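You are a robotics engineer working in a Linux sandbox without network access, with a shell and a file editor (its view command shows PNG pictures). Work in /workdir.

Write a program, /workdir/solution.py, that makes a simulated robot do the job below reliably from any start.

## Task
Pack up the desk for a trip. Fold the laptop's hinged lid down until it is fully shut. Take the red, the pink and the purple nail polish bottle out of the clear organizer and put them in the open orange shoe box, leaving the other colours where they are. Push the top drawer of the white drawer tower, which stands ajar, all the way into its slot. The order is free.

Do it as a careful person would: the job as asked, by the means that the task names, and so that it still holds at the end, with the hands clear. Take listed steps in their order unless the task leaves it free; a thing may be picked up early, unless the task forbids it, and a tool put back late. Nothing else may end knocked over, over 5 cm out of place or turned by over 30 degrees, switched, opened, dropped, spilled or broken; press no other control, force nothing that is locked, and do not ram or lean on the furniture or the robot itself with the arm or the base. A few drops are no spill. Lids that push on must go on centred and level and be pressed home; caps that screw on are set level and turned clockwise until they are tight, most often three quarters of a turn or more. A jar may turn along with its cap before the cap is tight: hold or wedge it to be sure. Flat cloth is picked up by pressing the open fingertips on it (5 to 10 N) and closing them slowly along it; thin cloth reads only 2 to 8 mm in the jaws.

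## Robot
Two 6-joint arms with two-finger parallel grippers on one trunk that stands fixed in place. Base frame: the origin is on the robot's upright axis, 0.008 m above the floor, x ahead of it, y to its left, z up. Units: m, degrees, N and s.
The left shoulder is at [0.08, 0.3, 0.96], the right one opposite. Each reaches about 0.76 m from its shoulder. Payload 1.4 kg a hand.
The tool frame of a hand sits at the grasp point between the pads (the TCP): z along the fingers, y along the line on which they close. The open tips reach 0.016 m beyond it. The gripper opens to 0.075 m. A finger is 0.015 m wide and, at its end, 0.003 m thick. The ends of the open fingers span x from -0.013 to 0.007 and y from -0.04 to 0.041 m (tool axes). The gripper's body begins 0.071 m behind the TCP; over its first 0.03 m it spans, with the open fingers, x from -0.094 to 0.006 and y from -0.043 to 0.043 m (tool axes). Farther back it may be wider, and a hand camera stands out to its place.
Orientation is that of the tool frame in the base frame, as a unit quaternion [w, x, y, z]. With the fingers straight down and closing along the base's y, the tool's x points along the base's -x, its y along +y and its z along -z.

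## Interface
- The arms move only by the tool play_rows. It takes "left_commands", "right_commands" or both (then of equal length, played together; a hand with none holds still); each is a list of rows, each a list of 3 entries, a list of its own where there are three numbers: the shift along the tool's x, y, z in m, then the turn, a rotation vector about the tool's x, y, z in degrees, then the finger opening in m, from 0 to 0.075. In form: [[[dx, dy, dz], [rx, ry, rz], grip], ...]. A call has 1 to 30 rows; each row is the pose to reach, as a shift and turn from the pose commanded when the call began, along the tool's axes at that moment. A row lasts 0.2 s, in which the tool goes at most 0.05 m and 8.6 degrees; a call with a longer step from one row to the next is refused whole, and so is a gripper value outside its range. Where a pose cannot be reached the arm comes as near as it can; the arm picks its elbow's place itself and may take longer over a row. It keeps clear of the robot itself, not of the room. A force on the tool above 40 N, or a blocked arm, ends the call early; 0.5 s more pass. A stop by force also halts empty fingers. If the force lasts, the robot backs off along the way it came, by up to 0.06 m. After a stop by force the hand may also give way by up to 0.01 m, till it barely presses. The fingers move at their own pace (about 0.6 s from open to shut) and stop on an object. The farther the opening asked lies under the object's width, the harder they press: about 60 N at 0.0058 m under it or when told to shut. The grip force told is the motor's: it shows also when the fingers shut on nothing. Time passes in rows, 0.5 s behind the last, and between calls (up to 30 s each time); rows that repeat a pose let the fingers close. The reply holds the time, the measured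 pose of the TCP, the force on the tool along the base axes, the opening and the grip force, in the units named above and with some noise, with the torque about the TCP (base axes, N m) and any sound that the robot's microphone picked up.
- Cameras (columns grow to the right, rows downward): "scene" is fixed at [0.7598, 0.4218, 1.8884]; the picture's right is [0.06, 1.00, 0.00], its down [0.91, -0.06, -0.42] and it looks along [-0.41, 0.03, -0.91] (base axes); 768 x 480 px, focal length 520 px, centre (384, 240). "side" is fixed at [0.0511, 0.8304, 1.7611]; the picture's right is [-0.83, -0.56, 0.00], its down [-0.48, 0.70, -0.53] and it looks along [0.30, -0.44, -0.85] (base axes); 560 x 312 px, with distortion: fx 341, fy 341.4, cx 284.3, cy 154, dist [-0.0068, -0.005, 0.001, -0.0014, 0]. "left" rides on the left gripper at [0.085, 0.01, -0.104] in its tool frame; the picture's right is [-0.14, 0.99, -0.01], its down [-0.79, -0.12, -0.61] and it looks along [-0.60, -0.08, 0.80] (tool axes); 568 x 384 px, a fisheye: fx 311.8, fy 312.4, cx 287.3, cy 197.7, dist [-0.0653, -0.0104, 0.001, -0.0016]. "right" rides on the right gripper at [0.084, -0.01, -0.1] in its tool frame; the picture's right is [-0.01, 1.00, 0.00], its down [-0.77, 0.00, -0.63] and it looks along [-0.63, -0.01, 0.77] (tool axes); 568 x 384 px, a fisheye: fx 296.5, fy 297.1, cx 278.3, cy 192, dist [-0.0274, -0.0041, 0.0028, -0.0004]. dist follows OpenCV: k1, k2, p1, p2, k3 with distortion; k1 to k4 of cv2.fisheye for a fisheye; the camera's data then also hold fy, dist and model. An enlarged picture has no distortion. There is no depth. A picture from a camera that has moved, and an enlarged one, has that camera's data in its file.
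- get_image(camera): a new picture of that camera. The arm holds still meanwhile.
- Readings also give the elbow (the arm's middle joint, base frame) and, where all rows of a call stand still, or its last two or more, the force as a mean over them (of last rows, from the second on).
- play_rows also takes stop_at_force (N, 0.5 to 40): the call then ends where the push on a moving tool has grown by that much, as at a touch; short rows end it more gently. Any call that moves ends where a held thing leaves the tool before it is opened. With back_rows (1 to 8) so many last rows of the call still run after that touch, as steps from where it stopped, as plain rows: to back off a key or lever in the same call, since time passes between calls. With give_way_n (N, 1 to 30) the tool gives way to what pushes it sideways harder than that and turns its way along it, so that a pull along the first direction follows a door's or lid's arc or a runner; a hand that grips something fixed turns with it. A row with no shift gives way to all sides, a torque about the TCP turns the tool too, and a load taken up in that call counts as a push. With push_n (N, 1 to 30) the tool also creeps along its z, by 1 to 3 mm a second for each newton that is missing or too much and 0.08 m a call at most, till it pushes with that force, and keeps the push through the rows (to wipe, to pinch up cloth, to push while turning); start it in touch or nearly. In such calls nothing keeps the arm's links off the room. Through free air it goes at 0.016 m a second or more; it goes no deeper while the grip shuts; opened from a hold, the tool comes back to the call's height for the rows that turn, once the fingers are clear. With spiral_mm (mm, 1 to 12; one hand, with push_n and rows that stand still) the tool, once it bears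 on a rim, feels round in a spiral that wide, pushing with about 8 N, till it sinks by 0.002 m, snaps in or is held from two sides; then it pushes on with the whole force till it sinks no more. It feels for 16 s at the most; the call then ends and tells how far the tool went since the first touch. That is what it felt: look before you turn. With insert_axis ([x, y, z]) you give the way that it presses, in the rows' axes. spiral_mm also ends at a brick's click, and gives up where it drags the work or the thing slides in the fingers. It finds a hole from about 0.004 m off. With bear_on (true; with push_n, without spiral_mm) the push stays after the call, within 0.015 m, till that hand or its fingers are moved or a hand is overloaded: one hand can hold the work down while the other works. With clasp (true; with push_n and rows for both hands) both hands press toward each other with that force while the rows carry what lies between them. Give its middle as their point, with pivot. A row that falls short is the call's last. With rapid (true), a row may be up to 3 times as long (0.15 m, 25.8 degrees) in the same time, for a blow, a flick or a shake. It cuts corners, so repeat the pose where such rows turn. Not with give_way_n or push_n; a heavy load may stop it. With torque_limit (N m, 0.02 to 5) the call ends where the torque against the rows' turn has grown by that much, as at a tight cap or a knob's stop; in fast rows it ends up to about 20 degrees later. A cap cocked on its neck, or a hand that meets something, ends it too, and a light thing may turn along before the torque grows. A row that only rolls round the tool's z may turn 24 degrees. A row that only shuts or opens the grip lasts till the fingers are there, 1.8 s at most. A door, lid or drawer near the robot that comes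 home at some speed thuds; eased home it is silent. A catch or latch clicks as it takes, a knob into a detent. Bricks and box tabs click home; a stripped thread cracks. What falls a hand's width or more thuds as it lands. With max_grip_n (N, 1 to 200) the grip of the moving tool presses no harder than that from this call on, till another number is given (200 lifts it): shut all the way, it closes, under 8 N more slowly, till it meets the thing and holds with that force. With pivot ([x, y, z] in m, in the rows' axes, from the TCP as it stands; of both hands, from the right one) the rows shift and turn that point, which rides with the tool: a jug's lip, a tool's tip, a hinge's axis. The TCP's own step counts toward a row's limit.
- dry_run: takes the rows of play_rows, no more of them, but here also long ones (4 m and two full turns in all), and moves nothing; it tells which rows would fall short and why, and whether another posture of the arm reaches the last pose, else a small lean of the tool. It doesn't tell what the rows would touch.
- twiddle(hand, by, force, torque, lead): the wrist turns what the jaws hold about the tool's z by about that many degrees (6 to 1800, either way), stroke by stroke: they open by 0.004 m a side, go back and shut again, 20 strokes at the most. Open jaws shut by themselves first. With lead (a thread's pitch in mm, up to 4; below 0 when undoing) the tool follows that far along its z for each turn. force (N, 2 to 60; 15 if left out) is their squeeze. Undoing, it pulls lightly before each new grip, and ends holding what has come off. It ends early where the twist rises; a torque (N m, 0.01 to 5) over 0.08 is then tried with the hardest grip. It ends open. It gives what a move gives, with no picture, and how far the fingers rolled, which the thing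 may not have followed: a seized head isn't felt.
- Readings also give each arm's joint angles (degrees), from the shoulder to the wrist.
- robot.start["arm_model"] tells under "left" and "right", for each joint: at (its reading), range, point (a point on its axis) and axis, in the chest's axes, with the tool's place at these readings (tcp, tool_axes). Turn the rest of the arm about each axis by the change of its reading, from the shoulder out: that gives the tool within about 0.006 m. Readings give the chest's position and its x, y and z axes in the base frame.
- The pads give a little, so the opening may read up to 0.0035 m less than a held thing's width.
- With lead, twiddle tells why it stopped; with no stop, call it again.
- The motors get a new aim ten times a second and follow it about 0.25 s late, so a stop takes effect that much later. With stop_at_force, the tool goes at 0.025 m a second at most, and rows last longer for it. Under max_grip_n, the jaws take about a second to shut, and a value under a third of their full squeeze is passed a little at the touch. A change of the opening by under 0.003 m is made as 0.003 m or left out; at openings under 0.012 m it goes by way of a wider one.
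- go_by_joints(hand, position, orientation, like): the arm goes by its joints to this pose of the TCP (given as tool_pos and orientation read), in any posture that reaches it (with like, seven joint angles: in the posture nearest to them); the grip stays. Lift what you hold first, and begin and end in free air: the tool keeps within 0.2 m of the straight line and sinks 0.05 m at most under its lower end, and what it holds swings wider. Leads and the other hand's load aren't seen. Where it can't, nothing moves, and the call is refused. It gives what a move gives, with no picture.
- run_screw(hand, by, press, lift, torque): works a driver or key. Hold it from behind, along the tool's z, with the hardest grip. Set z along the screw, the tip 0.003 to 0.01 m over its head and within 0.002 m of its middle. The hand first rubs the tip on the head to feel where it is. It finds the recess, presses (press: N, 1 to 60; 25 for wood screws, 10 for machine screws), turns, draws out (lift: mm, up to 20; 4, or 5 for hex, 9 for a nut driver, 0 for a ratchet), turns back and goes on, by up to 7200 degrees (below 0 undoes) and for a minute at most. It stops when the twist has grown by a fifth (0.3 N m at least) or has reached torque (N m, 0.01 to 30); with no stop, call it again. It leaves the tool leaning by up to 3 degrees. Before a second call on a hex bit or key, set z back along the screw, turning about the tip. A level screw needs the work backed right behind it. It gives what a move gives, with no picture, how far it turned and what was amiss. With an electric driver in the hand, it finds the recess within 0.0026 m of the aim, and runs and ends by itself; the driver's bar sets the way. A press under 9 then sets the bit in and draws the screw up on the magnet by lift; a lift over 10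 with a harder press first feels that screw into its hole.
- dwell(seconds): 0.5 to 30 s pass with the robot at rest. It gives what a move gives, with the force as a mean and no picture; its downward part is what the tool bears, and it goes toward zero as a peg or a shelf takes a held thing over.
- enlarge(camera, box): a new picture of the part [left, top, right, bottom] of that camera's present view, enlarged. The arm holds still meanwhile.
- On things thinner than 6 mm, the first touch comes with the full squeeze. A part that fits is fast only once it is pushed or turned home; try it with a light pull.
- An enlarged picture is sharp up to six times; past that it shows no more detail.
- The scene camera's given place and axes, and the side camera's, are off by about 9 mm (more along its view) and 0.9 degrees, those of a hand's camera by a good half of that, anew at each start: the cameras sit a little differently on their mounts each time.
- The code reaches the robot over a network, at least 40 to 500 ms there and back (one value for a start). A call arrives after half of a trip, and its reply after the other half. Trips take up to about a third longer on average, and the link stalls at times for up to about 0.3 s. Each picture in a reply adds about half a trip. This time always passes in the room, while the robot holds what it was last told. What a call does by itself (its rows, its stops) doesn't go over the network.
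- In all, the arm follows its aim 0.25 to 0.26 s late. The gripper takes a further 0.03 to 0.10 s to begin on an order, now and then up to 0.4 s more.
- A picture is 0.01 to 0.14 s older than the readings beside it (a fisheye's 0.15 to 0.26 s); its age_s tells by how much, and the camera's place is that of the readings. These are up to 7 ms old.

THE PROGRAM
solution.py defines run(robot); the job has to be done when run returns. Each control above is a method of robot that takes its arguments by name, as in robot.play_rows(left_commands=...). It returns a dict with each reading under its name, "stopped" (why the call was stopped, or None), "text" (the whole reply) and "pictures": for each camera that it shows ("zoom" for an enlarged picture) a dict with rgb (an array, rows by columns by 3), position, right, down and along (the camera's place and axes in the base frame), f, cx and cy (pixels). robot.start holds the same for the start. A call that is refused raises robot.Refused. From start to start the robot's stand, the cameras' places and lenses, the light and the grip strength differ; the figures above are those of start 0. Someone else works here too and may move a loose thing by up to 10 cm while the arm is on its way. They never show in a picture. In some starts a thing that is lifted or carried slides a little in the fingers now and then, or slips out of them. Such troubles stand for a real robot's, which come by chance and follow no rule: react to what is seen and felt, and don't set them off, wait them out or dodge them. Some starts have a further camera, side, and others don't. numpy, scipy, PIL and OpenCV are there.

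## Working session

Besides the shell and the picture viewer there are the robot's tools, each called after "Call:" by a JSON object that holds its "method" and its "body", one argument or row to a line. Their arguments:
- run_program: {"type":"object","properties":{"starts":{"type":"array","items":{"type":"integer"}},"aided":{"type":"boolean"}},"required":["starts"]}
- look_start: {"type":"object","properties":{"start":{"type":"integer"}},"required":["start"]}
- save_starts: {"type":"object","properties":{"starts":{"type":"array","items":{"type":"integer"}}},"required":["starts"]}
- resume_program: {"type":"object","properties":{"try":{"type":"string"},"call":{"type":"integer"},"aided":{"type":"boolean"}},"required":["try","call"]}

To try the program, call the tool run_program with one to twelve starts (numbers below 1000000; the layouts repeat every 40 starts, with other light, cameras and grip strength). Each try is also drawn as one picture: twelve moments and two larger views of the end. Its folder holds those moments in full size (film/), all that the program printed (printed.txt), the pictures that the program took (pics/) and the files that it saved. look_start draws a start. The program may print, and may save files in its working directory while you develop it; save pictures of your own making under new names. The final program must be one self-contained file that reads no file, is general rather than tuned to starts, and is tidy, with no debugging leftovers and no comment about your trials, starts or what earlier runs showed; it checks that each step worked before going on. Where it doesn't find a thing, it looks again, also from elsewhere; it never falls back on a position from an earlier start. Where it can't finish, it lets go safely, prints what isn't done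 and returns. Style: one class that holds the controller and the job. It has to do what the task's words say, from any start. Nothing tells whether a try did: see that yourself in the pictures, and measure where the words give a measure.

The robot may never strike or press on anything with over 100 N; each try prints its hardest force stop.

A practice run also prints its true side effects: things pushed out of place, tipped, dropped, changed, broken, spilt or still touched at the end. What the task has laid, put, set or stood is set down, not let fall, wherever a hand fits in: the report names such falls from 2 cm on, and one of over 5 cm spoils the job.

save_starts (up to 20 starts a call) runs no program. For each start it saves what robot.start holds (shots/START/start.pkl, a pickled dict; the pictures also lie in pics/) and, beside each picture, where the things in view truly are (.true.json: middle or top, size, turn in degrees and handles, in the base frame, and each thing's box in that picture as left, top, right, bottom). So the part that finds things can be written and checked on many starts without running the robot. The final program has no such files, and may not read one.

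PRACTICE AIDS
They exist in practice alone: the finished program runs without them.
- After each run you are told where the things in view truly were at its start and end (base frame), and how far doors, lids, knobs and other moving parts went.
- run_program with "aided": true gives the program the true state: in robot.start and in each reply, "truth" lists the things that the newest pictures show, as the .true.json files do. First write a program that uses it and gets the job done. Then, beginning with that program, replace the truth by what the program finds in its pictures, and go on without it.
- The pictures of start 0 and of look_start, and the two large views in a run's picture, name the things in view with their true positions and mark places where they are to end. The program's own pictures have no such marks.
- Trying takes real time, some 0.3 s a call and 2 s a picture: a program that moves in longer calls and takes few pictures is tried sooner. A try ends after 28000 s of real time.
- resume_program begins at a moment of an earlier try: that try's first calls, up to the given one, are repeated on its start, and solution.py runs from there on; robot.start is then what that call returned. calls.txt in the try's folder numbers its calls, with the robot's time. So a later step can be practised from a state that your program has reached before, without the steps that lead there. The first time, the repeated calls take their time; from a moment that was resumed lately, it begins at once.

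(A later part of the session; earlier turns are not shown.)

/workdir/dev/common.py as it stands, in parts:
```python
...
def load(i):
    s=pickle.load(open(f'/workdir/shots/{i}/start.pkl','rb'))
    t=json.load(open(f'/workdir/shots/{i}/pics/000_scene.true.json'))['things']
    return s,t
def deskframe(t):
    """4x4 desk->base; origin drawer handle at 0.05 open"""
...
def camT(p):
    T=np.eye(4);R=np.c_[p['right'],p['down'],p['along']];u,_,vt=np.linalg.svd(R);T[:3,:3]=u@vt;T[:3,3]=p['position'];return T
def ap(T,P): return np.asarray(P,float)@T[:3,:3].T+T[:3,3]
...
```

View /workdir/dev/o1.png

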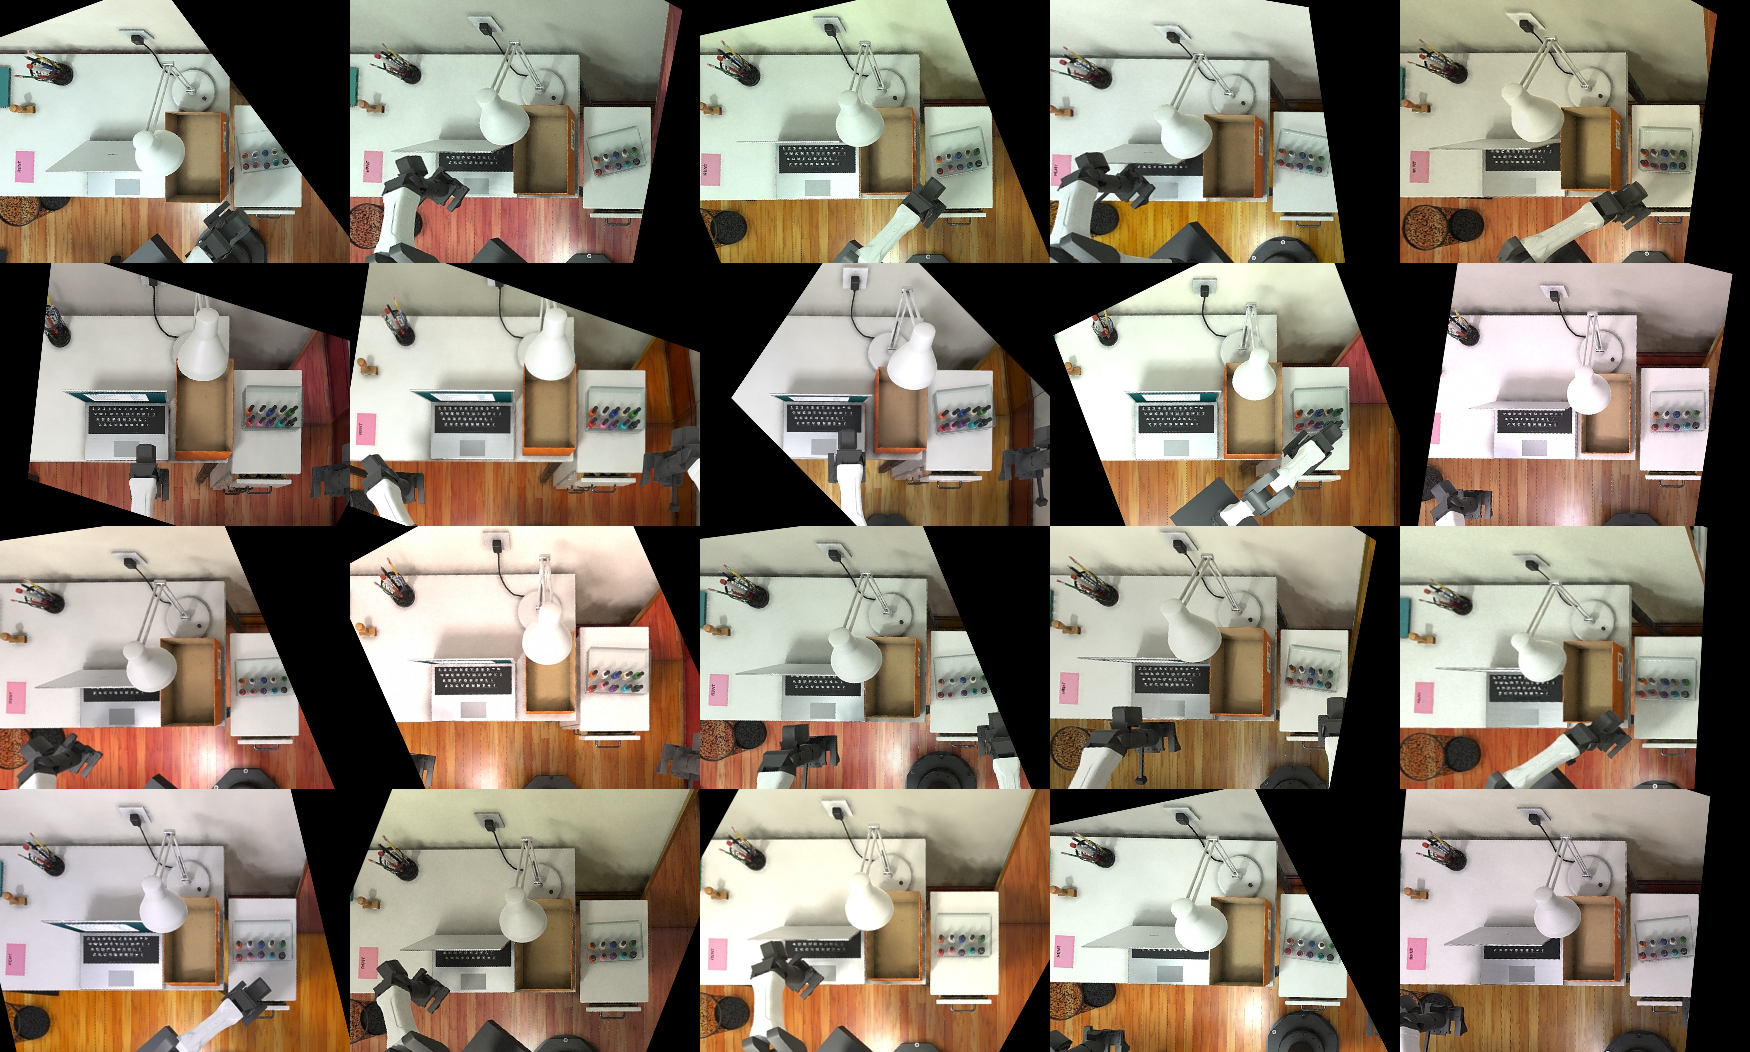

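```bash
cd /workdir/dev && cat > lamp.py <<'EOF'
from common import *
def tri(obs):
    A=np.zeros((3,3));b=np.zeros(3);rs=[]
    for i,(x,y) in obs.items():
        s,t=load(i);D=np.linalg.inv(deskframe(t));p=s['pictures']['scene'];T=D@camT(p)
        d=T[:3,:3]@np.array([(x-p['cx'])/p['f'],(y-p['cy'])/p['f'],1]);d/=np.linalg.norm(d)
        M=np.eye(3)-np.outer(d,d);A+=M;b+=M@T[:3,3];rs.append((M,T[:3,3],p['f']))
    X=np.linalg.solve(A,b);print(X,[round(float(np.linalg.norm(M@(X-c))),3) for M,c,f in rs],[round(float(np.linalg.norm(X-c)/f*1000),2) for M,c,f in rs])
tri({0:(510,277),2:(611,256),3:(550,196),4:(513,173),5:(330,30),6:(337,19),7:(259,70),8:(186,160),9:(534,233)})
tri({0:(475,290),2:(568,258),3:(510,226),4:(485,210),5:(346,102),6:(351,82),7:(291,135),8:(216,179),9:(498,249)})
EOF
python3 lamp.py
cat > kin.py <<'EOF'
from common import *
from scipy.optimize import least_squares
class Arm:
    def __init__(s,m,chest):
        idx=[0,1,3,4,5,6]
        s.at=np.radians(np.array(m['at'])[idx]);s.lim=np.radians(np.array(m['range'])[idx])
        s.pt=np.array(m['point'])[idx]+chest;s.ax=np.array(m['axis'])[idx];s.ax/=np.linalg.norm(s.ax,axis=1)[:,None]
        s.T0=np.eye(4);R=np.array(m['tool_axes']).T;u,_,vt=np.linalg.svd(R);s.T0[:3,:3]=u@vt;s.T0[:3,3]=np.array(m['tcp'])+chest
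    def fk(s,q,full=False):
        T=np.eye(4);P=[];A=[]
        for p,a,d in zip(s.pt,s.ax,q-s.at):
            P.append(ap(T,p));A.append(T[:3,:3]@a)
            M=np.eye(4);M[:3,:3]=cv2.Rodrigues(a*d)[0];M[:3,3]=p-M[:3,:3]@p;T=T@M
        T=T@s.T0
        return (T,np.array(P),np.array(A)) if full else T
    def ik(s,G,q0=None):
        q=s.at.copy() if q0 is None else q0.copy()
        for _ in range(100):
            T,P,A=s.fk(q,True)
            e=np.r_[G[:3,3]-T[:3,3],0.2*cv2.Rodrigues(G[:3,:3]@T[:3,:3].T)[0].ravel()]
            if np.linalg.norm(e)<1e-4:break
            J=np.r_[np.cross(A,T[:3,3]-P).T,0.2*A.T]
            dq=np.linalg.solve(J.T@J+1e-4*np.eye(6),J.T@e);dq*=min(1,0.3/np.abs(dq).max())
            q=np.clip(q+dq,s.lim[:,0],s.lim[:,1])
        return q,np.linalg.norm(e)
def pose(p,yaw,pitch,roll=0):
    # yaw: heading; pitch: fingers lean forward from straight down
    T=np.eye(4);T[:3,:3]=Rot.from_euler('ZY',[yaw,-pitch],degrees=True).as_matrix()@np.diag([-1,1,-1])@Rot.from_euler('z',roll,degrees=True).as_matrix();T[:3,3]=p;return T
if __name__=='__main__':
    for i in (1,3):
        s,t=load(i);print(s['arm_model']['left']['tool_axes'],Rot.from_quat(s['left_orientation'],scalar_first=True).as_matrix().T,s['left_joint angles'])
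    for i in range(40):
        s,t=load(i);D=deskframe(t)
        arms={h:Arm(s['arm_model'][h],np.array(s['chest position'])) for h in('left','right')}
        out=f'{i:2d}'
        def minpitch(h,p,yaw=None):
            a=arms[h]
            for pit in range(0,95,5):
                sh=ap(np.linalg.inv(D),a.pt[0])
                y=np.degrees(np.arctan2(p[1]-sh[1],p[0]-sh[0])) if yaw is None else yaw
                q,e=a.ik(D@pose(p,y,pit))
                if e<1e-3 and np.all(np.minimum(q-a.lim[:,0],a.lim[:,1]-q)>0.08): return pit
            return -1
        for nm,p,y in (('purple',[.245,0.005,.155],None),('purple0',[.245,0.005,.155],0),('lift',[.245,0.005,.25],None),('over',[.2,0.26,.31],0),('box',[.21,0.265,.165],0),('drawer',[0.05,0,0.0],None),('lidtop',[.34,.555,.37],None),('lidshut',[.15,.555,.13],None)):
            out+=f' {nm} {minpitch("left",p,y):3d}/{minpitch("right",p,y):3d}'
        print(out)
EOF
time python3 kin.py
```

```text
[0.3434 0.2887 0.5492] [0.011, 0.013, 0.019, 0.002, 0.005, 0.009, 0.006, 0.004, 0.03] [1.47, 1.68, 1.53, 1.77, 1.21, 1.45, 1.18, 1.79, 1.59]
[0.3093 0.2867 0.4472] [0.014, 0.018, 0.022, 0.004, 0.006, 0.01, 0.01, 0.006, 0.032] [1.65, 1.85, 1.68, 1.9, 1.31, 1.58, 1.29, 1.91, 1.73]
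[[-0.9999, -0.002, -0.0115], [-0.0022, 0.9999, 0.0137], [0.0114, 0.0137, -0.9998]] [[-0.9999 -0.0019 -0.012 ]
 [-0.0021  0.9999  0.014 ]
 [ 0.012   0.014  -0.9998]] [-62.0, 23.1, 0.0, 97.0, 58.8, 89.8, -61.9]
[[-1.0, -0.004, 0.0054], [-0.004, 1.0, 0.0084], [-0.0054, 0.0084, -1.0]] [[-1.    -0.004  0.006]
 [-0.004  1.     0.008]
 [-0.006  0.008 -1.   ]] [-78.2, 19.5, 0.0, 103.2, 56.9, 90.4, -78.0]
 0 purple  30/ -1 purple0  35/ -1 lift  35/ -1 over   5/ -1 box   0/ -1 drawer   0/ 60 lidtop  35/ -1 lidshut   0/ -1
 1 purple  35/ -1 purple0  40/ -1 lift  40/ -1 over  10/ -1 box   0/ -1 drawer   5/ 40 lidtop  40/ -1 lidshut   0/ -1
 2 purple  25/ -1 purple0  30/ -1 lift  30/ -1 over  10/ -1 box   0/ -1 drawer   0/ 45 lidtop  45/ -1 lidshut   0/ -1
 3 purple  15/ -1 purple0  20/ -1 lift  25/ -1 over   0/ -1 box   0/ -1 drawer   0/ 35 lidtop  25/ -1 lidshut   0/ -1
 4 purple  20/ -1 purple0  25/ -1 lift  30/ -1 over   5/ -1 box   0/ -1 drawer   0/ 55 lidtop  35/ -1 lidshut   0/ -1
 5 purple  90/ 40 purple0  -1/ 40 lift  85/ 45 over  45/ 80 box  35/ 75 drawer  35/  0 lidtop  80/ -1 lidshut  15/ -1
 6 purple  80/ 25 purple0  -1/ 25 lift  80/ 35 over  40/ 55 box  30/ 50 drawer  35/  0 lidtop  60/ -1 lidshut   0/ -1
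 7 purple  65/ 25 purple0  -1/ 25 lift  70/ 30 over  35/ 60 box  25/ 55 drawer  25/  0 lidtop  65/ -1 lidshut   0/ -1
 8 purple  15/ -1 purple0  15/ -1 lift  20/ -1 over   0/ -1 box   0/ -1 drawer   0/ 40 lidtop  25/ -1 lidshut   0/ -1
 9 purple  80/ 40 purple0  -1/ 40 lift  80/ 45 over  40/ 75 box  30/ 70 drawer  35/  0 lidtop  70/ -1 lidshut   5/ -1
10 purple  30/ -1 purple0  35/ -1 lift  35/ -1 over  10/ -1 box   0/ -1 drawer   0/ 45 lidtop  50/ -1 lidshut   0/ -1
11 purple  85/ 45 purple0  -1/ 45 lift  85/ 50 over  40/ 80 box  30/ 80 drawer  35/  0 lidtop  70/ -1 lidshut   5/ -1
12 purple  75/ 25 purple0  -1/ 25 lift  75/ 30 over  40/ 60 box  30/ 55 drawer  30/  0 lidtop  70/ -1 lidshut  10/ -1
13 purple  75/ 20 purple0  -1/ 20 lift  75/ 30 over  40/ 55 box  30/ 45 drawer  35/  0 lidtop  65/ -1 lidshut   0/ -1
14 purple  30/ -1 purple0  35/ -1 lift  35/ -1 over   5/ -1 box   0/ -1 drawer   0/ 45 lidtop  35/ -1 lidshut   0/ -1
15 purple  20/ -1 purple0  25/ -1 lift  25/ -1 over   5/ -1 box   0/ -1 drawer   0/ 60 lidtop  45/ -1 lidshut   0/ -1
16 purple  25/ -1 purple0  35/ -1 lift  30/ -1 over   5/ -1 box   0/ -1 drawer   0/ 25 lidtop  30/ -1 lidshut   0/ -1
17 purple  35/ -1 purple0  45/ -1 lift  45/ -1 over  10/ -1 box   0/ -1 drawer  10/ 45 lidtop  40/ -1 lidshut   0/ -1
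18 purple  45/ 40 purple0  50/ 40 lift  50/ 45 over  20/ -1 box  10/ -1 drawer  10/  0 lidtop  60/ -1 lidshut   0/ -1
19 purple  70/ 35 purple0  -1/ 35 lift  70/ 40 over  30/ 65 box  20/ 55 drawer  30/  0 lidtop  55/ -1 lidshut   0/ -1
20 purple  60/ 15 purple0  70/ 15 lift  60/ 25 over  30/ 60 box  20/ 55 drawer  20/  0 lidtop  65/ -1 lidshut   5/ -1
21 purple  30/ -1 purple0  35/ -1 lift  35/ -1 over   5/ -1 box   0/ -1 drawer   0/ 40 lidtop  30/ -1 lidshut   0/ -1
22 purple  30/ -1 purple0  40/ -1 lift  35/ -1 over   5/ -1 box   0/ -1 drawer   5/ 40 lidtop  30/ -1 lidshut   0/ -1
23 purple  25/ -1 purple0  30/ -1 lift  30/ -1 over   5/ -1 box   0/ -1 drawer   0/ 35 lidtop  35/ -1 lidshut   0/ -1
24 purple  30/ 40 purple0  30/ 45 lift  35/ 45 over  20/ -1 box   5/ -1 drawer   0/  5 lidtop  65/ -1 lidshut  10/ -1
25 purple  50/ 40 purple0  55/ 40 lift  55/ 45 over  35/ -1 box  25/ -1 drawer  10/  0 lidtop  90/ -1 lidshut  25/ -1
26 purple  30/ -1 purple0  35/ -1 lift  35/ -1 over  10/ -1 box   0/ -1 drawer   0/ 50 lidtop  40/ -1 lidshut   0/ -1
27 purple  20/ -1 purple0  20/ -1 lift  25/ -1 over   0/ -1 box   0/ -1 drawer   0/ 50 lidtop  35/ -1 lidshut   0/ -1
28 purple  25/ -1 purple0  30/ -1 lift  30/ -1 over   5/ -1 box   0/ -1 drawer   0/ 35 lidtop  30/ -1 lidshut   0/ -1
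29 purple  85/ 35 purple0  -1/ 35 lift  80/ 40 over  40/ 60 box  30/ 55 drawer  40/  0 lidtop  60/ -1 lidshut   0/ -1
30 purple  20/ -1 purple0  25/ -1 lift  25/ -1 over   5/ -1 box   0/ -1 drawer   0/ 45 lidtop  30/ -1 lidshut   0/ -1
31 purple  -1/ 30 purple0  -1/ 30 lift  90/ 35 over  45/ 70 box  40/ 65 drawer  35/  0 lidtop  85/ -1 lidshut  20/ -1
32 purple  30/ -1 purple0  35/ -1 lift  35/ -1 over  10/ -1 box   0/ -1 drawer   0/ 55 lidtop  40/ -1 lidshut   0/ -1
33 purple  30/ -1 purple0  35/ -1 lift  35/ -1 over  10/ -1 box   0/ -1 drawer   0/ 55 lidtop  45/ -1 lidshut   0/ -1
34 purple  20/ -1 purple0  20/ -1 lift  25/ -1 over   5/ -1 box   0/ -1 drawer   0/ 45 lidtop  40/ -1 lidshut   0/ -1
35 purple  45/ -1 purple0  55/ -1 lift  50/ -1 over  20/ -1 box   5/ -1 drawer  15/ 55 lidtop  45/ -1 lidshut   0/ -1
36 purple  30/ -1 purple0  35/ -1 lift  35/ -1 over   5/ -1 box   0/ -1 drawer   0/ 55 lidtop  40/ -1 lidshut   0/ -1
37 purple  30/ -1 purple0  35/ -1 lift  35/ -1 over  10/ -1 box   0/ -1 drawer   0/ 60 lidtop  50/ -1 lidshut   0/ -1
38 purple  25/ -1 purple0  25/ -1 lift  30/ -1 over  10/ -1 box   0/ -1 drawer   0/ 50 lidtop  40/ -1 lidshut   0/ -1
39 purple  45/ -1 purple0  60/ -1 lift  50/ -1 over  15/ -1 box   5/ -1 drawer  15/ 50 lidtop  45/ -1 lidshut   0/ -1
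real	1m27.952s
user	1m27.934s
sys	0m0.111s
```

```bash
cd /workdir/dev && cat > mount.py <<'EOF'
from common import *
M={'left':[],'right':[]}
for i in range(40):
    s,t=load(i)
    for h in M:
        T=np.eye(4);T[:3,:3]=Rot.from_quat(s[h+'_orientation'],scalar_first=True).as_matrix();T[:3,3]=s[h+'_tool_pos']
        C=np.linalg.inv(T)@camT(s['pictures'][h]);M[h].append(np.r_[C[:3,3],C[:3,2],C[:3,0]])
for h in M:
    a=np.array(M[h]);print(h,a.mean(0),a.std(0),a.min(0),a.max(0),sep='\n')
EOF
python3 mount.py
cat > /workdir/solution.py <<'EOF'
import numpy as np, pickle, time
from scipy.spatial.transform import Rotation as Rot
def pose(p,yaw,pitch,roll=0):
    T=np.eye(4);T[:3,:3]=Rot.from_euler('ZY',[yaw,-pitch],degrees=True).as_matrix()@np.diag([-1,1,-1])@Rot.from_euler('z',roll,degrees=True).as_matrix();T[:3,3]=p;return T
def run(robot):
    st={'r':robot.start};log=[]
    def cur(h):
        r=st['r'];T=np.eye(4);T[:3,:3]=Rot.from_quat(r[h+'_orientation'],scalar_first=True).as_matrix();T[:3,3]=r[h+'_tool_pos'];return T
    def rows(h,G,g,step=0.03):
        d=np.linalg.inv(cur(h))@G;rv=Rot.from_matrix(d[:3,:3]).as_rotvec(degrees=True)
        n=int(max(np.linalg.norm(d[:3,3])/step,np.linalg.norm(rv)/7))+1
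        return [[(d[:3,3]*k/n).tolist(),(rv*k/n).tolist(),g] for k in range(1,n+1)]
    def move(h,G,g=0.075):
        st['r']=robot.play_rows(**{h+'_commands':rows(h,G,g)});log.append(('move',st['r']))
        e=np.linalg.inv(cur(h))@G
        print(h,'err',(G[:3,3]-cur(h)[:3,3]).round(4),Rot.from_matrix(e[:3,:3]).as_rotvec(degrees=True).round(2),st['r'][h+'_wrist_force'],st['r']['time_s'],st['r']['stopped'],list(st['r']['pictures']))
    def zoom(cam,P,half):
        p=robot.start['pictures'][cam];d=np.array(P)-p['position'];z=d@p['along'];x=p['cx']+p['f']*(d@p['right'])/z;y=p['cy']+p['f']*(d@p['down'])/z
        w=half*p['f']/z
        try:
            r=robot.enlarge(camera=cam,box=[int(x-w),int(y-w),int(x+w),int(y+w)]);log.append(('zoom',r));print(r['text'],{k:(v.shape if k=='rgb' else v) for k,v in r['pictures']['zoom'].items()})
        except robot.Refused as e: print('refused',e)
    def img(c):
        r=robot.get_image(camera=c);log.append((c,r));return r
    zoom('scene',[0.64,-0.17,0.8],0.16)
    zoom('scene',[0.39,-0.3,0.97],0.16)
    move('left',pose([0.33,0.15,1.0],0,0));print(st['r']['text'],list(st['r']))
    move('left',pose([0.33,0.15,1.0],0,0))
    move('left',pose([0.33,0.15,1.0],0,0))
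    move('right',pose([0.33,-0.1,1.08],60,45))
    move('right',pose([0.33,-0.06,1.1],80,50))
    r=img('right');print(r['text'],list(r))
    r=robot.enlarge(camera='right',box=[100,20,460,300]);log.append(('zoom',r));print(r['text'],{k:(v.shape if k=='rgb' else v) for k,v in r['pictures']['zoom'].items()})
    move('right',pose([0.4,-0.3,0.92],0,30))
    for th,rs in ((30,(0.58,0.60,0.61,0.62)),(50,(0.66,0.68,0.69,0.70))):
        for rr in rs:
            r=robot.dry_run(right_commands=rows('right',pose([0.06+rr,-0.3,0.815],0,th),0.075));print(th,rr,r['text'],list(r))
    pickle.dump(log,open('log.pkl','wb'))
EOF
```

```text
left
[ 0.0824  0.008  -0.1028 -0.5994 -0.0553  0.7959 -0.0926  0.9922 -0.0006]
[0.0031 0.0041 0.0019 0.0401 0.0418 0.0302 0.0646 0.0069 0.0521]
[ 0.0765  0.0013 -0.1062 -0.6777 -0.1192  0.7353 -0.2077  0.9782 -0.104 ]
[ 0.0884  0.0148 -0.0997 -0.5366  0.0143  0.84    0.0075  1.      0.0911]
right
[ 0.0815 -0.0075 -0.1028 -0.6165  0.0595  0.7825  0.1065  0.9913  0.009 ]
[0.003  0.0037 0.002  0.0376 0.0423 0.0298 0.0581 0.0059 0.0496]
[ 0.074  -0.0149 -0.1061 -0.6753 -0.0113  0.7374 -0.0135  0.9804 -0.1091]
[ 0.0874 -0.0019 -0.1    -0.5412  0.1279  0.8392  0.1968  1.      0.0871]
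```

Call:
{"method": "run_program", "body": {
  "starts": [7],
  "aided": true
}}

```text
start 7: the program ran to its end; ended at 12 s after 18 calls; force stops 0; side effects: none; picture: runs/003_start7/film.png
truly, at the start (base frame, m): laptop lid middle [0.694, 0.379, 0.891], turned to 74.9 degrees (shut 0.0, open 125.0); nail polish bottle middle [0.609, -0.091, 0.796], turned -78.0 degrees; shoe box middle [0.662, 0.089, 0.821], turned -1.0 degrees; nail polish bottle middle [0.618, -0.132, 0.796], turned -159.0 degrees; nail polish bottle middle [0.627, -0.173, 0.796], turned -26.0 degrees; top drawer tower drawer middle [0.547, -0.173, 0.645], slid to 0.05 (shut 0.0, open 0.274); laptop middle [0.611, 0.381, 0.774], turned -91.0 degrees; nail polish bottle middle [0.629, -0.257, 0.796], turned -84.0 degrees; nail polish bottle middle [0.625, -0.218, 0.796], turned -84.0 degrees; thread spool middle [0.463, -0.237, 0.629], turned -84.0 degrees; thread spool middle [0.463, -0.193, 0.629], turned -104.0 degrees; thread spool middle [0.508, -0.238, 0.629], turned -99.0 degrees; nail polish bottle middle [0.676, -0.253, 0.796], turned -84.0 degrees; thread spool middle [0.509, -0.192, 0.629], turned -82.0 degrees; nail polish bottle middle [0.672, -0.214, 0.796], turned -84.0 degrees; thread spool middle [0.46, -0.146, 0.629], turned -105.0 degrees
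truly, at the end (base frame, m): laptop lid middle [0.694, 0.379, 0.891], turned to 74.9 degrees (shut 0.0, open 125.0); nail polish bottle middle [0.609, -0.091, 0.796], turned -78.0 degrees; shoe box middle [0.662, 0.089, 0.821], turned -1.0 degrees; nail polish bottle middle [0.618, -0.132, 0.796], turned -159.0 degrees; nail polish bottle middle [0.627, -0.173, 0.796], turned -26.0 degrees; top drawer tower drawer middle [0.547, -0.173, 0.645], slid to 0.05 (shut 0.0, open 0.274); nail polish bottle middle [0.629, -0.257, 0.796], turned -84.0 degrees; nail polish bottle middle [0.625, -0.218, 0.796], turned -84.0 degrees; thread spool middle [0.463, -0.237, 0.629], turned -84.0 degrees; nail polish bottle middle [0.676, -0.253, 0.796], turned -84.0 degrees; nail polish bottle middle [0.672, -0.214, 0.796], turned -84.0 degrees; thread spool middle [0.463, -0.193, 0.629], turned -104.0 degrees; thread spool middle [0.508, -0.238, 0.629], turned -99.0 degrees; nail polish bottle middle [0.668, -0.175, 0.796], turned -84.0 degrees; thread spool middle [0.509, -0.192, 0.629], turned -82.0 degrees; thread spool middle [0.46, -0.146, 0.629], turned -105.0 degrees
truly, parts that move: laptop lid turns from 0 (shut) to 125 (open) degrees: 74.9 at the start, 74.9 to 74.9 on the way, 74.9 at the end; top drawer tower drawer slides from 0 (shut) to 274 (open) mm: 50 at the start, 50 to 50 on the way, 50 at the end
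 [0.0002, 0.0001, 0.96]
chest axes: [[1.0, 0.0, 0.0], [0.0, 1.0, 0.0], [0.0, 0.0, 1.0]] ['stopped', 'text', 'time_s', 'left_tool_pos', 'left_orientation', 'left_wrist_force', 'left_moment', 'left_grip_width', 'left_grasp_force', 'left_joint angles', 'left_elbow', 'right_tool_pos', 'right_orientation', 'right_wrist_force', 'right_moment', 'right_grip_width', 'right_grasp_force', 'right_joint angles', 'right_elbow', "left joints allow a turn about the tool's z of", 'chest position', 'chest axes', 'truth', 'pictures']
left err [-0.0003  0.0005 -0.0013] [-0.11  0.34  0.23] [2.0, -0.4, 0.3] 3.1 None []
left err [ 0.0008 -0.0004 -0.0011] [-0.11  0.11  0.34] [-4.3, 2.2, -3.2] 3.9 None []
right err [0.0003 0.0021 0.0071] [-0.07 -1.52 -1.16] [0.2, -0.6, -3.1] 6.7 None []
right err [ 0.0001  0.0019 -0.0077] [-1.1   1.27  1.24] [-4.8, -1.5, -4.2] 8.1 None []
taken ['stopped', 'text', 'taken', 'truth', 'pictures']
1.13 times; it has an f, cx and cy of its own {'position': array([ 0.3166, -0.1932,  1.1113]), 'right': array([-0.9856,  0.0846, -0.1468]), 'down': array([-0.1417,  0.063 ,  0.9879]), 'along': array([ 0.0929,  0.9945, -0.0501]), 'f': 316.5, 'cx': 319.5, 'cy': 338.2, 'age_s': 0.246, 'rgb': (568, 568, 3)}
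right err [-0.0004 -0.0055 -0.0012] [ 0.94 -0.57  1.29] [-4.1, 0.6, 0.1] 11.4 None []
30 0.58 every row is in reach ['stopped', 'text', 'every row is in reach', 'truth', 'pictures']
30 0.6 every row is in reach ['stopped', 'text', 'every row is in reach', 'truth', 'pictures']
30 0.61 every row is in reach ['stopped', 'text', 'every row is in reach', 'truth', 'pictures']
30 0.62 right hand would fall short: row 10 (row 10: the arm is stretched; short by 0.01 m and 0.0 degrees; no clear posture reaches the last pose from here; it does with the tool turned by [0.0, -15.0, 0.0] degrees about the base axes) ['stopped', 'text', 'right hand would fall short', 'truth', 'pictures']
50 0.66 every row is in reach ['stopped', 'text', 'every row is in reach', 'truth', 'pictures']
50 0.68 every row is in reach ['stopped', 'text', 'every row is in reach', 'truth', 'pictures']
50 0.69 every row is in reach ['stopped', 'text', 'every row is in reach', 'truth', 'pictures']
50 0.7 right hand would fall short: row 13 (row 13: the arm is stretched; short by 0.014 m and 1.0 degrees; no clear posture reaches the last pose from here; it does with the tool turned by [0.0, -30.0, 0.0] degrees about the base axes) ['stopped', 'text', 'right hand would fall short', 'truth', 'pictures']
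```

```bash
cd /workdir/runs/003_start7 && ls -R . | head -50 && head -c 2600 printed.txt; cat calls.txt | cut -c1-150
```

```text
.:
calls.txt
film
film.png
log.pkl
pics
printed.txt
solution.py

./film:
00_0s.png
01_0s.png
02_7s.png
03_7s.png
04_7s.png
05_7s.png
06_12s.png
07_12s.png
08_12s.png
09_12s.png
10_12s.png
11_12s.png

./pics:
000_left.json
000_left.png
000_right.json
000_right.png
000_scene.json
000_scene.png
000_side.json
000_side.png
001_zoom.json
001_zoom.png
002_zoom.json
002_zoom.png
009_right.json
009_right.png
010_zoom.json
010_zoom.png
2.71 times; it has an f, cx and cy of its own {'position': array([0.3361, 0.3244, 1.8168]), 'right': array([-0.7286, -0.685 ,  0.    ]), 'down': array([-0.646 ,  0.6871, -0.3326]), 'along': array([ 0.2279, -0.2424, -0.9431]), 'f': 1729.8, 'cx': 207.7, 'cy': 539.7, 'age_s': 0.116, 'rgb': (480, 768, 3)}
2.26 times; it has an f, cx and cy of its own {'position': array([0.3361, 0.3244, 1.8168]), 'right': array([-0.7286, -0.685 ,  0.    ]), 'down': array([-0.646 ,  0.6871, -0.3326]), 'along': array([ 0.2279, -0.2424, -0.9431]), 'f': 1444.2, 'cx': -101.4, 'cy': 514.0, 'age_s': 0.123, 'rgb': (480, 768, 3)}
left err [-0.0013 -0.0015  0.0042] [ 0.23 -1.03 -0.34] [-2.1, 1.9, -3.4] 2.3 None []
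time_s: 2.3
left_tool_pos: [0.3313, 0.1515, 0.9958]
left_orientation: [-0.009, 0.003, 1.0, 0.002]
left_wrist_force: [-2.1, 1.9, -3.4]
left_moment: [-0.03, -0.01, -0.03]
left_grip_width: 0.075
left_grasp_force: 0.1
left_joint angles: [25.1, 18.0, 0.0, 80.2, 82.7, 89.8, 24.8]
left_elbow: [0.1518, 0.2569, 1.211]
right_tool_pos: [0.3978, -0.3016, 0.8842]
right_orientation: [0.002, -0.004, 1.0, -0.006]
right_wrist_force: [0.8, 1.1, 0.7]
right_moment: [-0.02, -0.04, 0.02]
right_grip_width: 0.075
right_grasp_force: 0.1
right_joint angles: [0.1, 26.8, 0.0, 93.3, 59.7, 90.7, -0.3]
right_elbow: [0.1992, -0.3, 1.1959]
left joints allow a turn about the tool's z of: [150.0, -90.0]
chest position: [0.0002, 0.0001, 0.96]
chest axes: [[1.0, 0.0, 0.0], [0.0, 1.0, 0.0], [0.0, 0.0, 1.0]] ['stopped', 'text', 'time_s', 'left_tool_pos', 'left_orientation', 'left_wrist_force', 'left_moment', 'left_grip_width', 'left_grasp_force', 'left_joint angles', 'left_elbow', 'right_tool_pos', 'right_orientation', 'right_wrist_force', 'right_moment', 'right_grip_width', 'right_grasp_force', 'right_joint angles', 'right_elbow', "left joints allow a turn about the tool's z of", 'chest position', 'chest axes', 'truth', 'pictures']
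left err [-0.0003  0.0005 -0.0013] [-0.11  0.34  0.23] [2.0, -0.4, 0.3] 3.1 None []
left err [ 0.0008 -0.0004 -0.0011] [-0.11  0.11  0.34] [-4.3, 2.2, -3.2] 3.9 None []
right err [0.0003 0.0021 0.0071] [-0.07 -1.52 -1.16] [0.2, -0.6, -3.1] 6.7 None []
right err [ 0.0001  0.0019 -0.0077] [-1.1   1.27  1.24] [-4.8, -1.5, -4.2] 8.1 None []
taken ['stopped', 'text', 'taken', 'truth', 'pictures']
1.13 times; it has an f, cx and cy of its own {'position': array([ 0.3166, -0.1932,  1.1113]), 'right': array([-0.9856,  0.0846, -0.1468]), 'down': array([-0.1417,  0.063 ,  0.9879]), 'along': array([ 0.0929,  0.9945, -0.0501]), 'f': 316.5, 'cx': 319.5, 'cy': 338.2, 'age_s': 0.246, 'rgb': (568, 5681 0.1 s enlarge
2 0.2 s enlarge
3 2.3 s play_rows
4 3.1 s play_rows
5 3.9 s play_rows
6 6.7 s play_rows
7 8.1 s play_rows
8 8.2 s get_image
9 8.3 s enlarge
10 11.4 s play_rows
11 11.5 s dry_run
12 11.6 s dry_run
13 11.7 s dry_run
14 11.7 s dry_run
15 11.8 s dry_run
16 11.9 s dry_run
17 12.0 s dry_run
18 12.1 s dry_run
```

View /workdir/runs/003_start7/film.png

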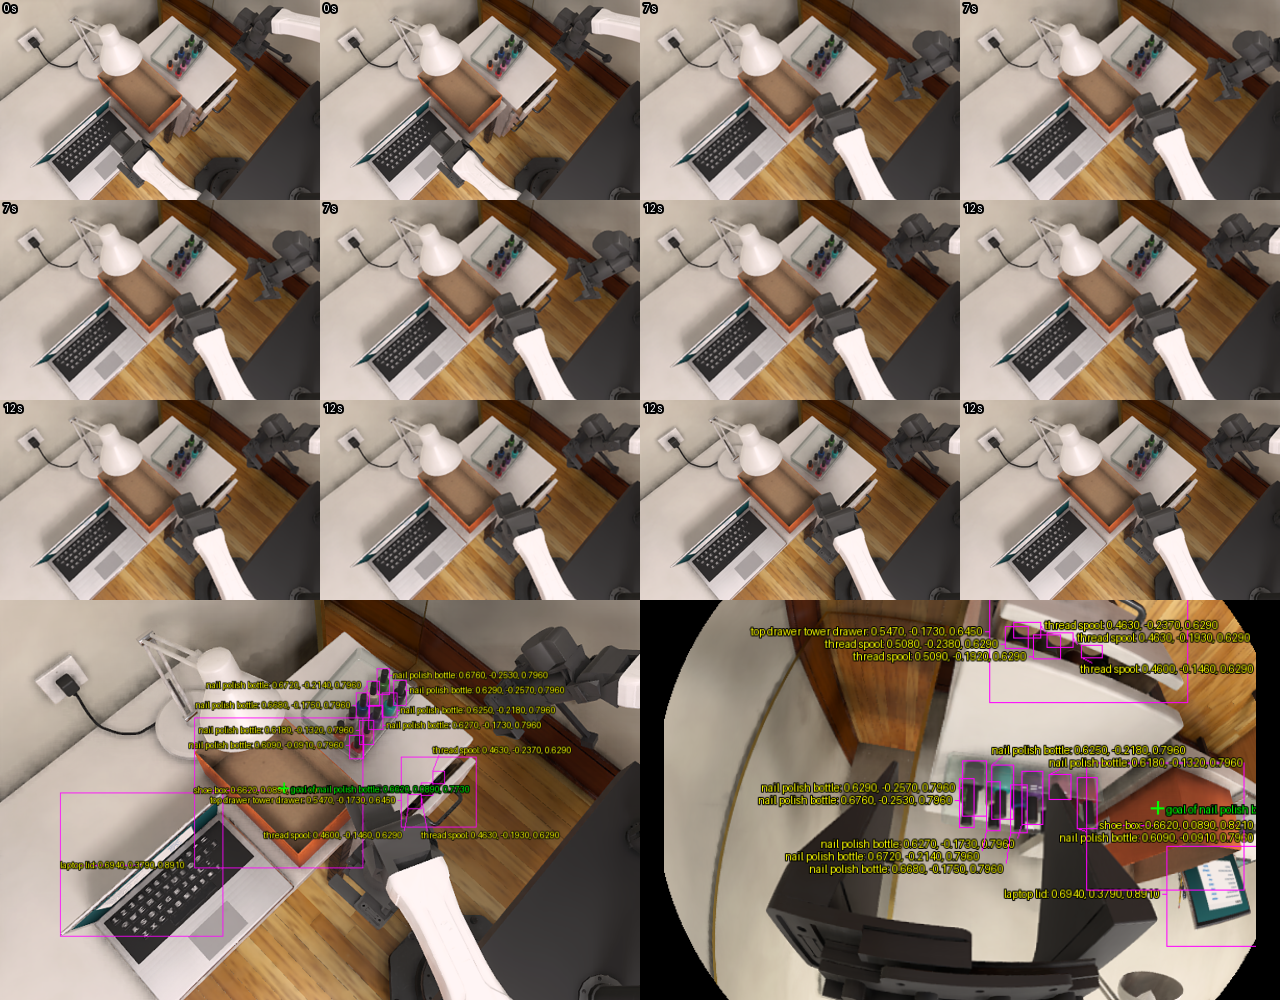

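```bash
cd /workdir/dev && cat > mont.py <<'EOF'
import sys,cv2,numpy as np
def mont(ims,cols,out,h=None):
    ims=[cv2.imread(i) if isinstance(i,str) else i for i in ims]
    if h: ims=[cv2.resize(i,(int(i.shape[1]*h/i.shape[0]),h),interpolation=cv2.INTER_AREA if h<i.shape[0] else cv2.INTER_CUBIC) for i in ims]
    H=max(i.shape[0] for i in ims);W=max(i.shape[1] for i in ims);R=-(-len(ims)//cols)
    o=np.zeros((R*H,cols*W,3),np.uint8)
    for k,i in enumerate(ims): o[k//cols*H:k//cols*H+i.shape[0],k%cols*W:k%cols*W+i.shape[1]]=i
    cv2.imwrite(out,o)
if __name__=='__main__':
    mont(sys.argv[3:],int(sys.argv[1]),'/workdir/dev/m.png',int(sys.argv[2]) or None)
EOF
P=../runs/003_start7/pics; python3 mont.py 2 480 $P/001_zoom.png $P/002_zoom.png $P/009_right.png $P/010_zoom.png
```

```text
(no output)
```

View /workdir/dev/m.png

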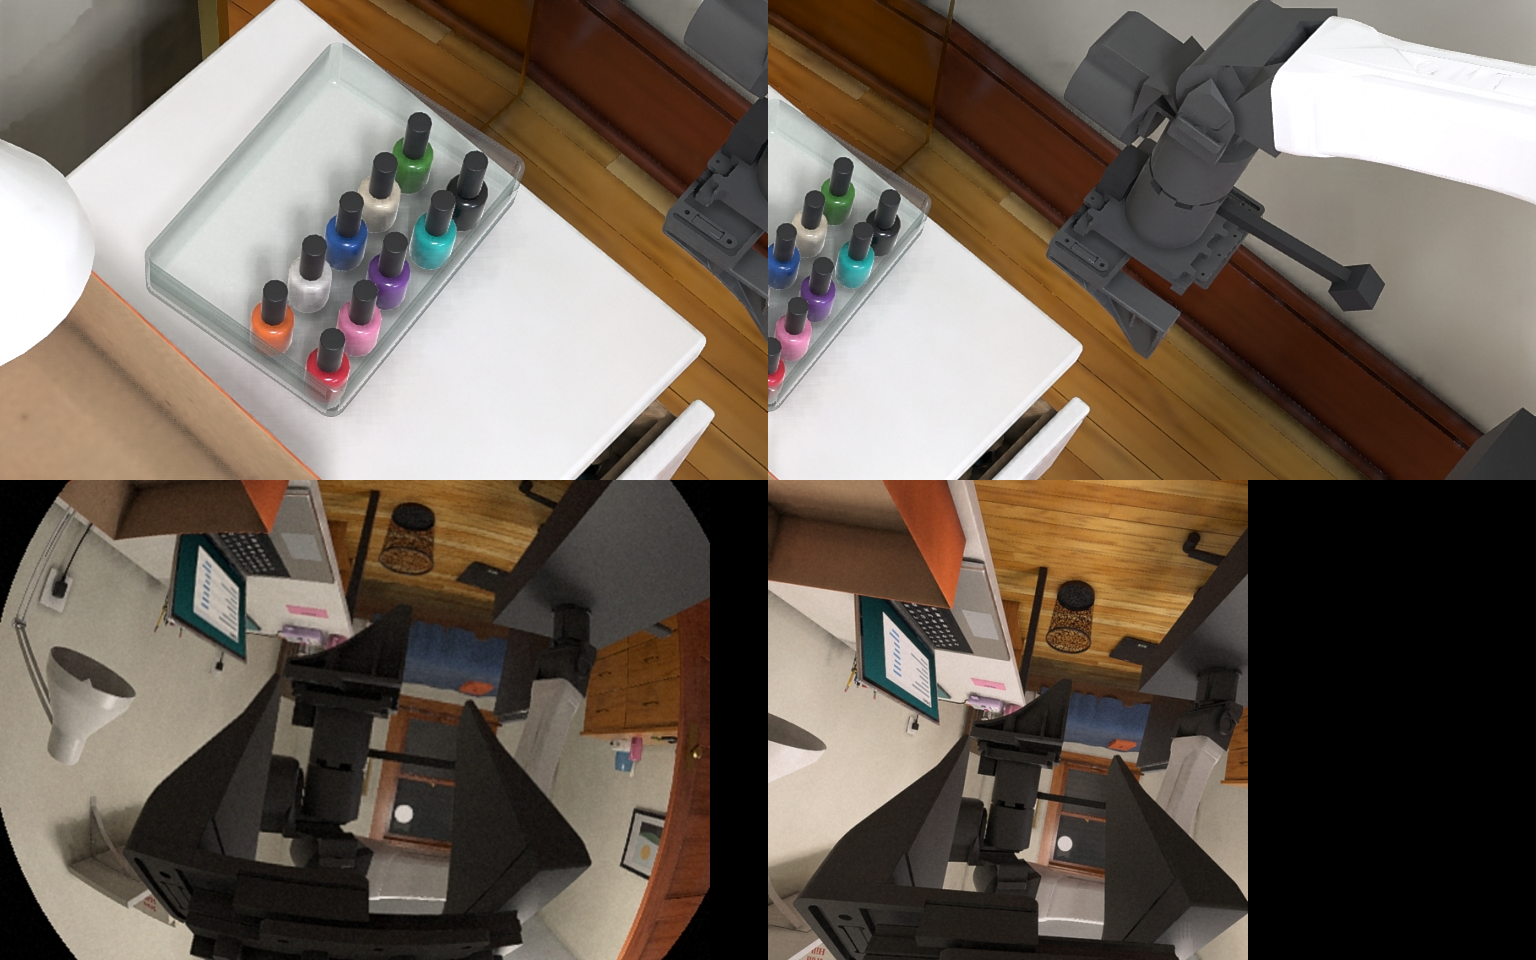

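```bash
cd /workdir/dev && cat > base.py <<'EOF'
import numpy as np, pickle, time
from scipy.spatial.transform import Rotation as Rot
np.set_printoptions(precision=4,suppress=True,linewidth=200)
def pose(p,yaw,pitch,roll=0):
    T=np.eye(4);T[:3,:3]=Rot.from_euler('ZY',[yaw,-pitch],degrees=True).as_matrix()@np.diag([-1,1,-1])@Rot.from_euler('z',roll,degrees=True).as_matrix();T[:3,3]=p;return T
def ap(T,P): return np.asarray(P,float)@T[:3,:3].T+T[:3,3]
def deskframe(t):
    d=[x for x in t if 'drawer' in x['name'] and 'handles' in x][0]
    lid=[x for x in t if x['name']=='laptop lid'][0]
    o=np.array(d['handles'][0])+np.array(d['axis'])*(0.05-d['now'])
    v=np.array(lid['pivot'])-o
    a=np.arctan2(v[1],v[0])-np.arctan2(0.5545,0.3335)
    T=np.eye(4);T[:3,:3]=Rot.from_euler('z',a).as_matrix();T[:3,3]=o
    return T
class B:
    def __init__(s,robot):
        s.robot=robot;s.r=robot.start;s.log=[('start',robot.start,None)];s.g={'left':0.075,'right':0.075}
        t=robot.start['truth'];s.t=t['things'] if isinstance(t,dict) else t
        s.D=deskframe(s.t)
    def cur(s,h):
        r=s.r;T=np.eye(4);T[:3,:3]=Rot.from_quat(r[h+'_orientation'],scalar_first=True).as_matrix();T[:3,3]=r[h+'_tool_pos'];return T
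    def move(s,h,G,g=None,step=0.03,hold=1,**kw):
        if g is not None:s.g[h]=g
        d=np.linalg.inv(s.cur(h))@G;rv=Rot.from_matrix(d[:3,:3]).as_rotvec(degrees=True)
        n=min(30-hold,int(max(np.linalg.norm(d[:3,3])/step,np.linalg.norm(rv)/7))+1)
        rows=[[(d[:3,3]*k/n).tolist(),(rv*k/n).tolist(),s.g[h]] for k in list(range(1,n+1))+[n]*hold]
        s.r=s.robot.play_rows(**{h+'_commands':rows},**kw)
        e=np.linalg.inv(s.cur(h))@G
        print(h,'at',ap(np.linalg.inv(s.D),s.cur(h)[:3,3]),'err',(G[:3,3]-s.cur(h)[:3,3]).round(4),Rot.from_matrix(e[:3,:3]).as_rotvec(degrees=True).round(1),'F',s.r[h+'_wrist_force'],'g',s.r[h+'_grip_width'],s.r[h+'_grasp_force'],s.r['time_s'],s.r['stopped'],[(k,v) for k,v in s.r.items() if 'sound' in k or 'heard' in k])
    def dm(s,h,p,yaw,pitch,roll=0,**kw): s.move(h,s.D@pose(p,yaw,pitch,roll),**kw)
    def zoom(s,cam,P,half,tag='zoom'):
        p=s.robot.start['pictures'][cam];d=np.array(P)-p['position'];z=d@p['along'];x=p['cx']+p['f']*(d@p['right'])/z;y=p['cy']+p['f']*(d@p['down'])/z
        w=half*p['f']/z
        s.enl(cam,[int(x-w),int(y-w),int(x+w),int(y+w)],tag)
    def enl(s,cam,box,tag='zoom'):
        try:
            r=s.robot.enlarge(camera=cam,box=box);s.log.append((tag+':'+cam,r,{k:v for k,v in s.r.items() if k!='pictures'}))
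        except s.robot.Refused as e: print('refused',e)
    def img(s,c,tag='img'):
        r=s.robot.get_image(camera=c);s.log.append((tag+':'+c,r,{k:v for k,v in s.r.items() if k!='pictures'}));return r
    def park(s):
        for h,y,a in(('left',.3,-40),('right',-.3,0)):
            p=s.cur(h)[:3,3];a0=np.degrees(np.arctan2(p[1]-y,p[0]-.06))
            for k,aa in enumerate(np.linspace(a0,a,1+int(abs(a-a0)/30))):
                s.move(h,pose([.06+.24*np.cos(np.radians(aa)),y+.24*np.sin(np.radians(aa)),1.02],aa,25))
    def save(s): pickle.dump(s.log,open('log.pkl','wb'))
EOF
cat base.py > ../solution.py; cat >> ../solution.py <<'EOF'
def run(robot):
    b=B(robot);b.park();b.img('scene','park')
    b.zoom('scene',ap(b.D,[.22,0,.1]),0.22,'tower');b.zoom('scene',ap(b.D,[.27,0,.13]),0.11,'org');b.zoom('scene',ap(b.D,[.25,0.555,.15]),0.22,'laptop')
    sq=abs(b.D[1,0])<0.3
    h='right' if sq else 'left'
    sh=ap(np.linalg.inv(b.D),[.06,-.3 if sq else .3,.96])
    if sq:
        b.move(h,pose([.58,-.12,1.05],20,90),g=0.013);b.zoom('scene',[.48,-.15,1.05],0.16,'top')
        b.move(h,pose([.58,-.12,1.05],20,90,90),g=0.013);b.zoom('scene',[.48,-.15,1.05],0.16,'side')
        b.move(h,pose([.45,-.2,1.05],20,45),g=0.075)
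    tgt=np.array([.245,.04,.157]);hd=np.degrees(np.arctan2(*(tgt-sh)[1::-1]));f=np.array([np.cos(np.radians(hd)),np.sin(np.radians(hd)),0])
    hd=hd if sq else hd+15;f=np.array([np.cos(np.radians(hd)),np.sin(np.radians(hd)),0])
    b.dm(h,tgt-f*.25+[0,0,.2],hd,25)
    for back,up,pit in((.15,.18,10),(.15,.15,25),(.1,.14,25),(.06,.12,35),(.04,.09,45),(.03,.06,50),(.02,.04,50),(.04,.09,50),(.15,.15,25)):
        b.dm(h,tgt-f*back+[0,0,up],hd,pit,hold=2);b.img(h,'bot')
        if up<.07:b.enl(h,[184,60,384,260],'botz')
    for g in(0.075,0.04,0.0):
        b.move(h,b.cur(h),g=g,hold=4);b.img(h,'fing');b.enl(h,[164,90,404,330],'fingz')
    b.dm(h,tgt-f*.3+[0,0,.22],hd,25)
    h='left';b.dm(h,[0.0,.45,.38],0,30,g=0)
    for p,pit in(([.05,.53,.38],20),([.05,.53,.33],35),([.12,.53,.36],35),([.18,.53,.39],45),([.05,.53,.33],35)):
        b.dm(h,p,10,pit,hold=2);b.img(h,'lap')
    b.save()
EOF
```

```text
(no output)
```

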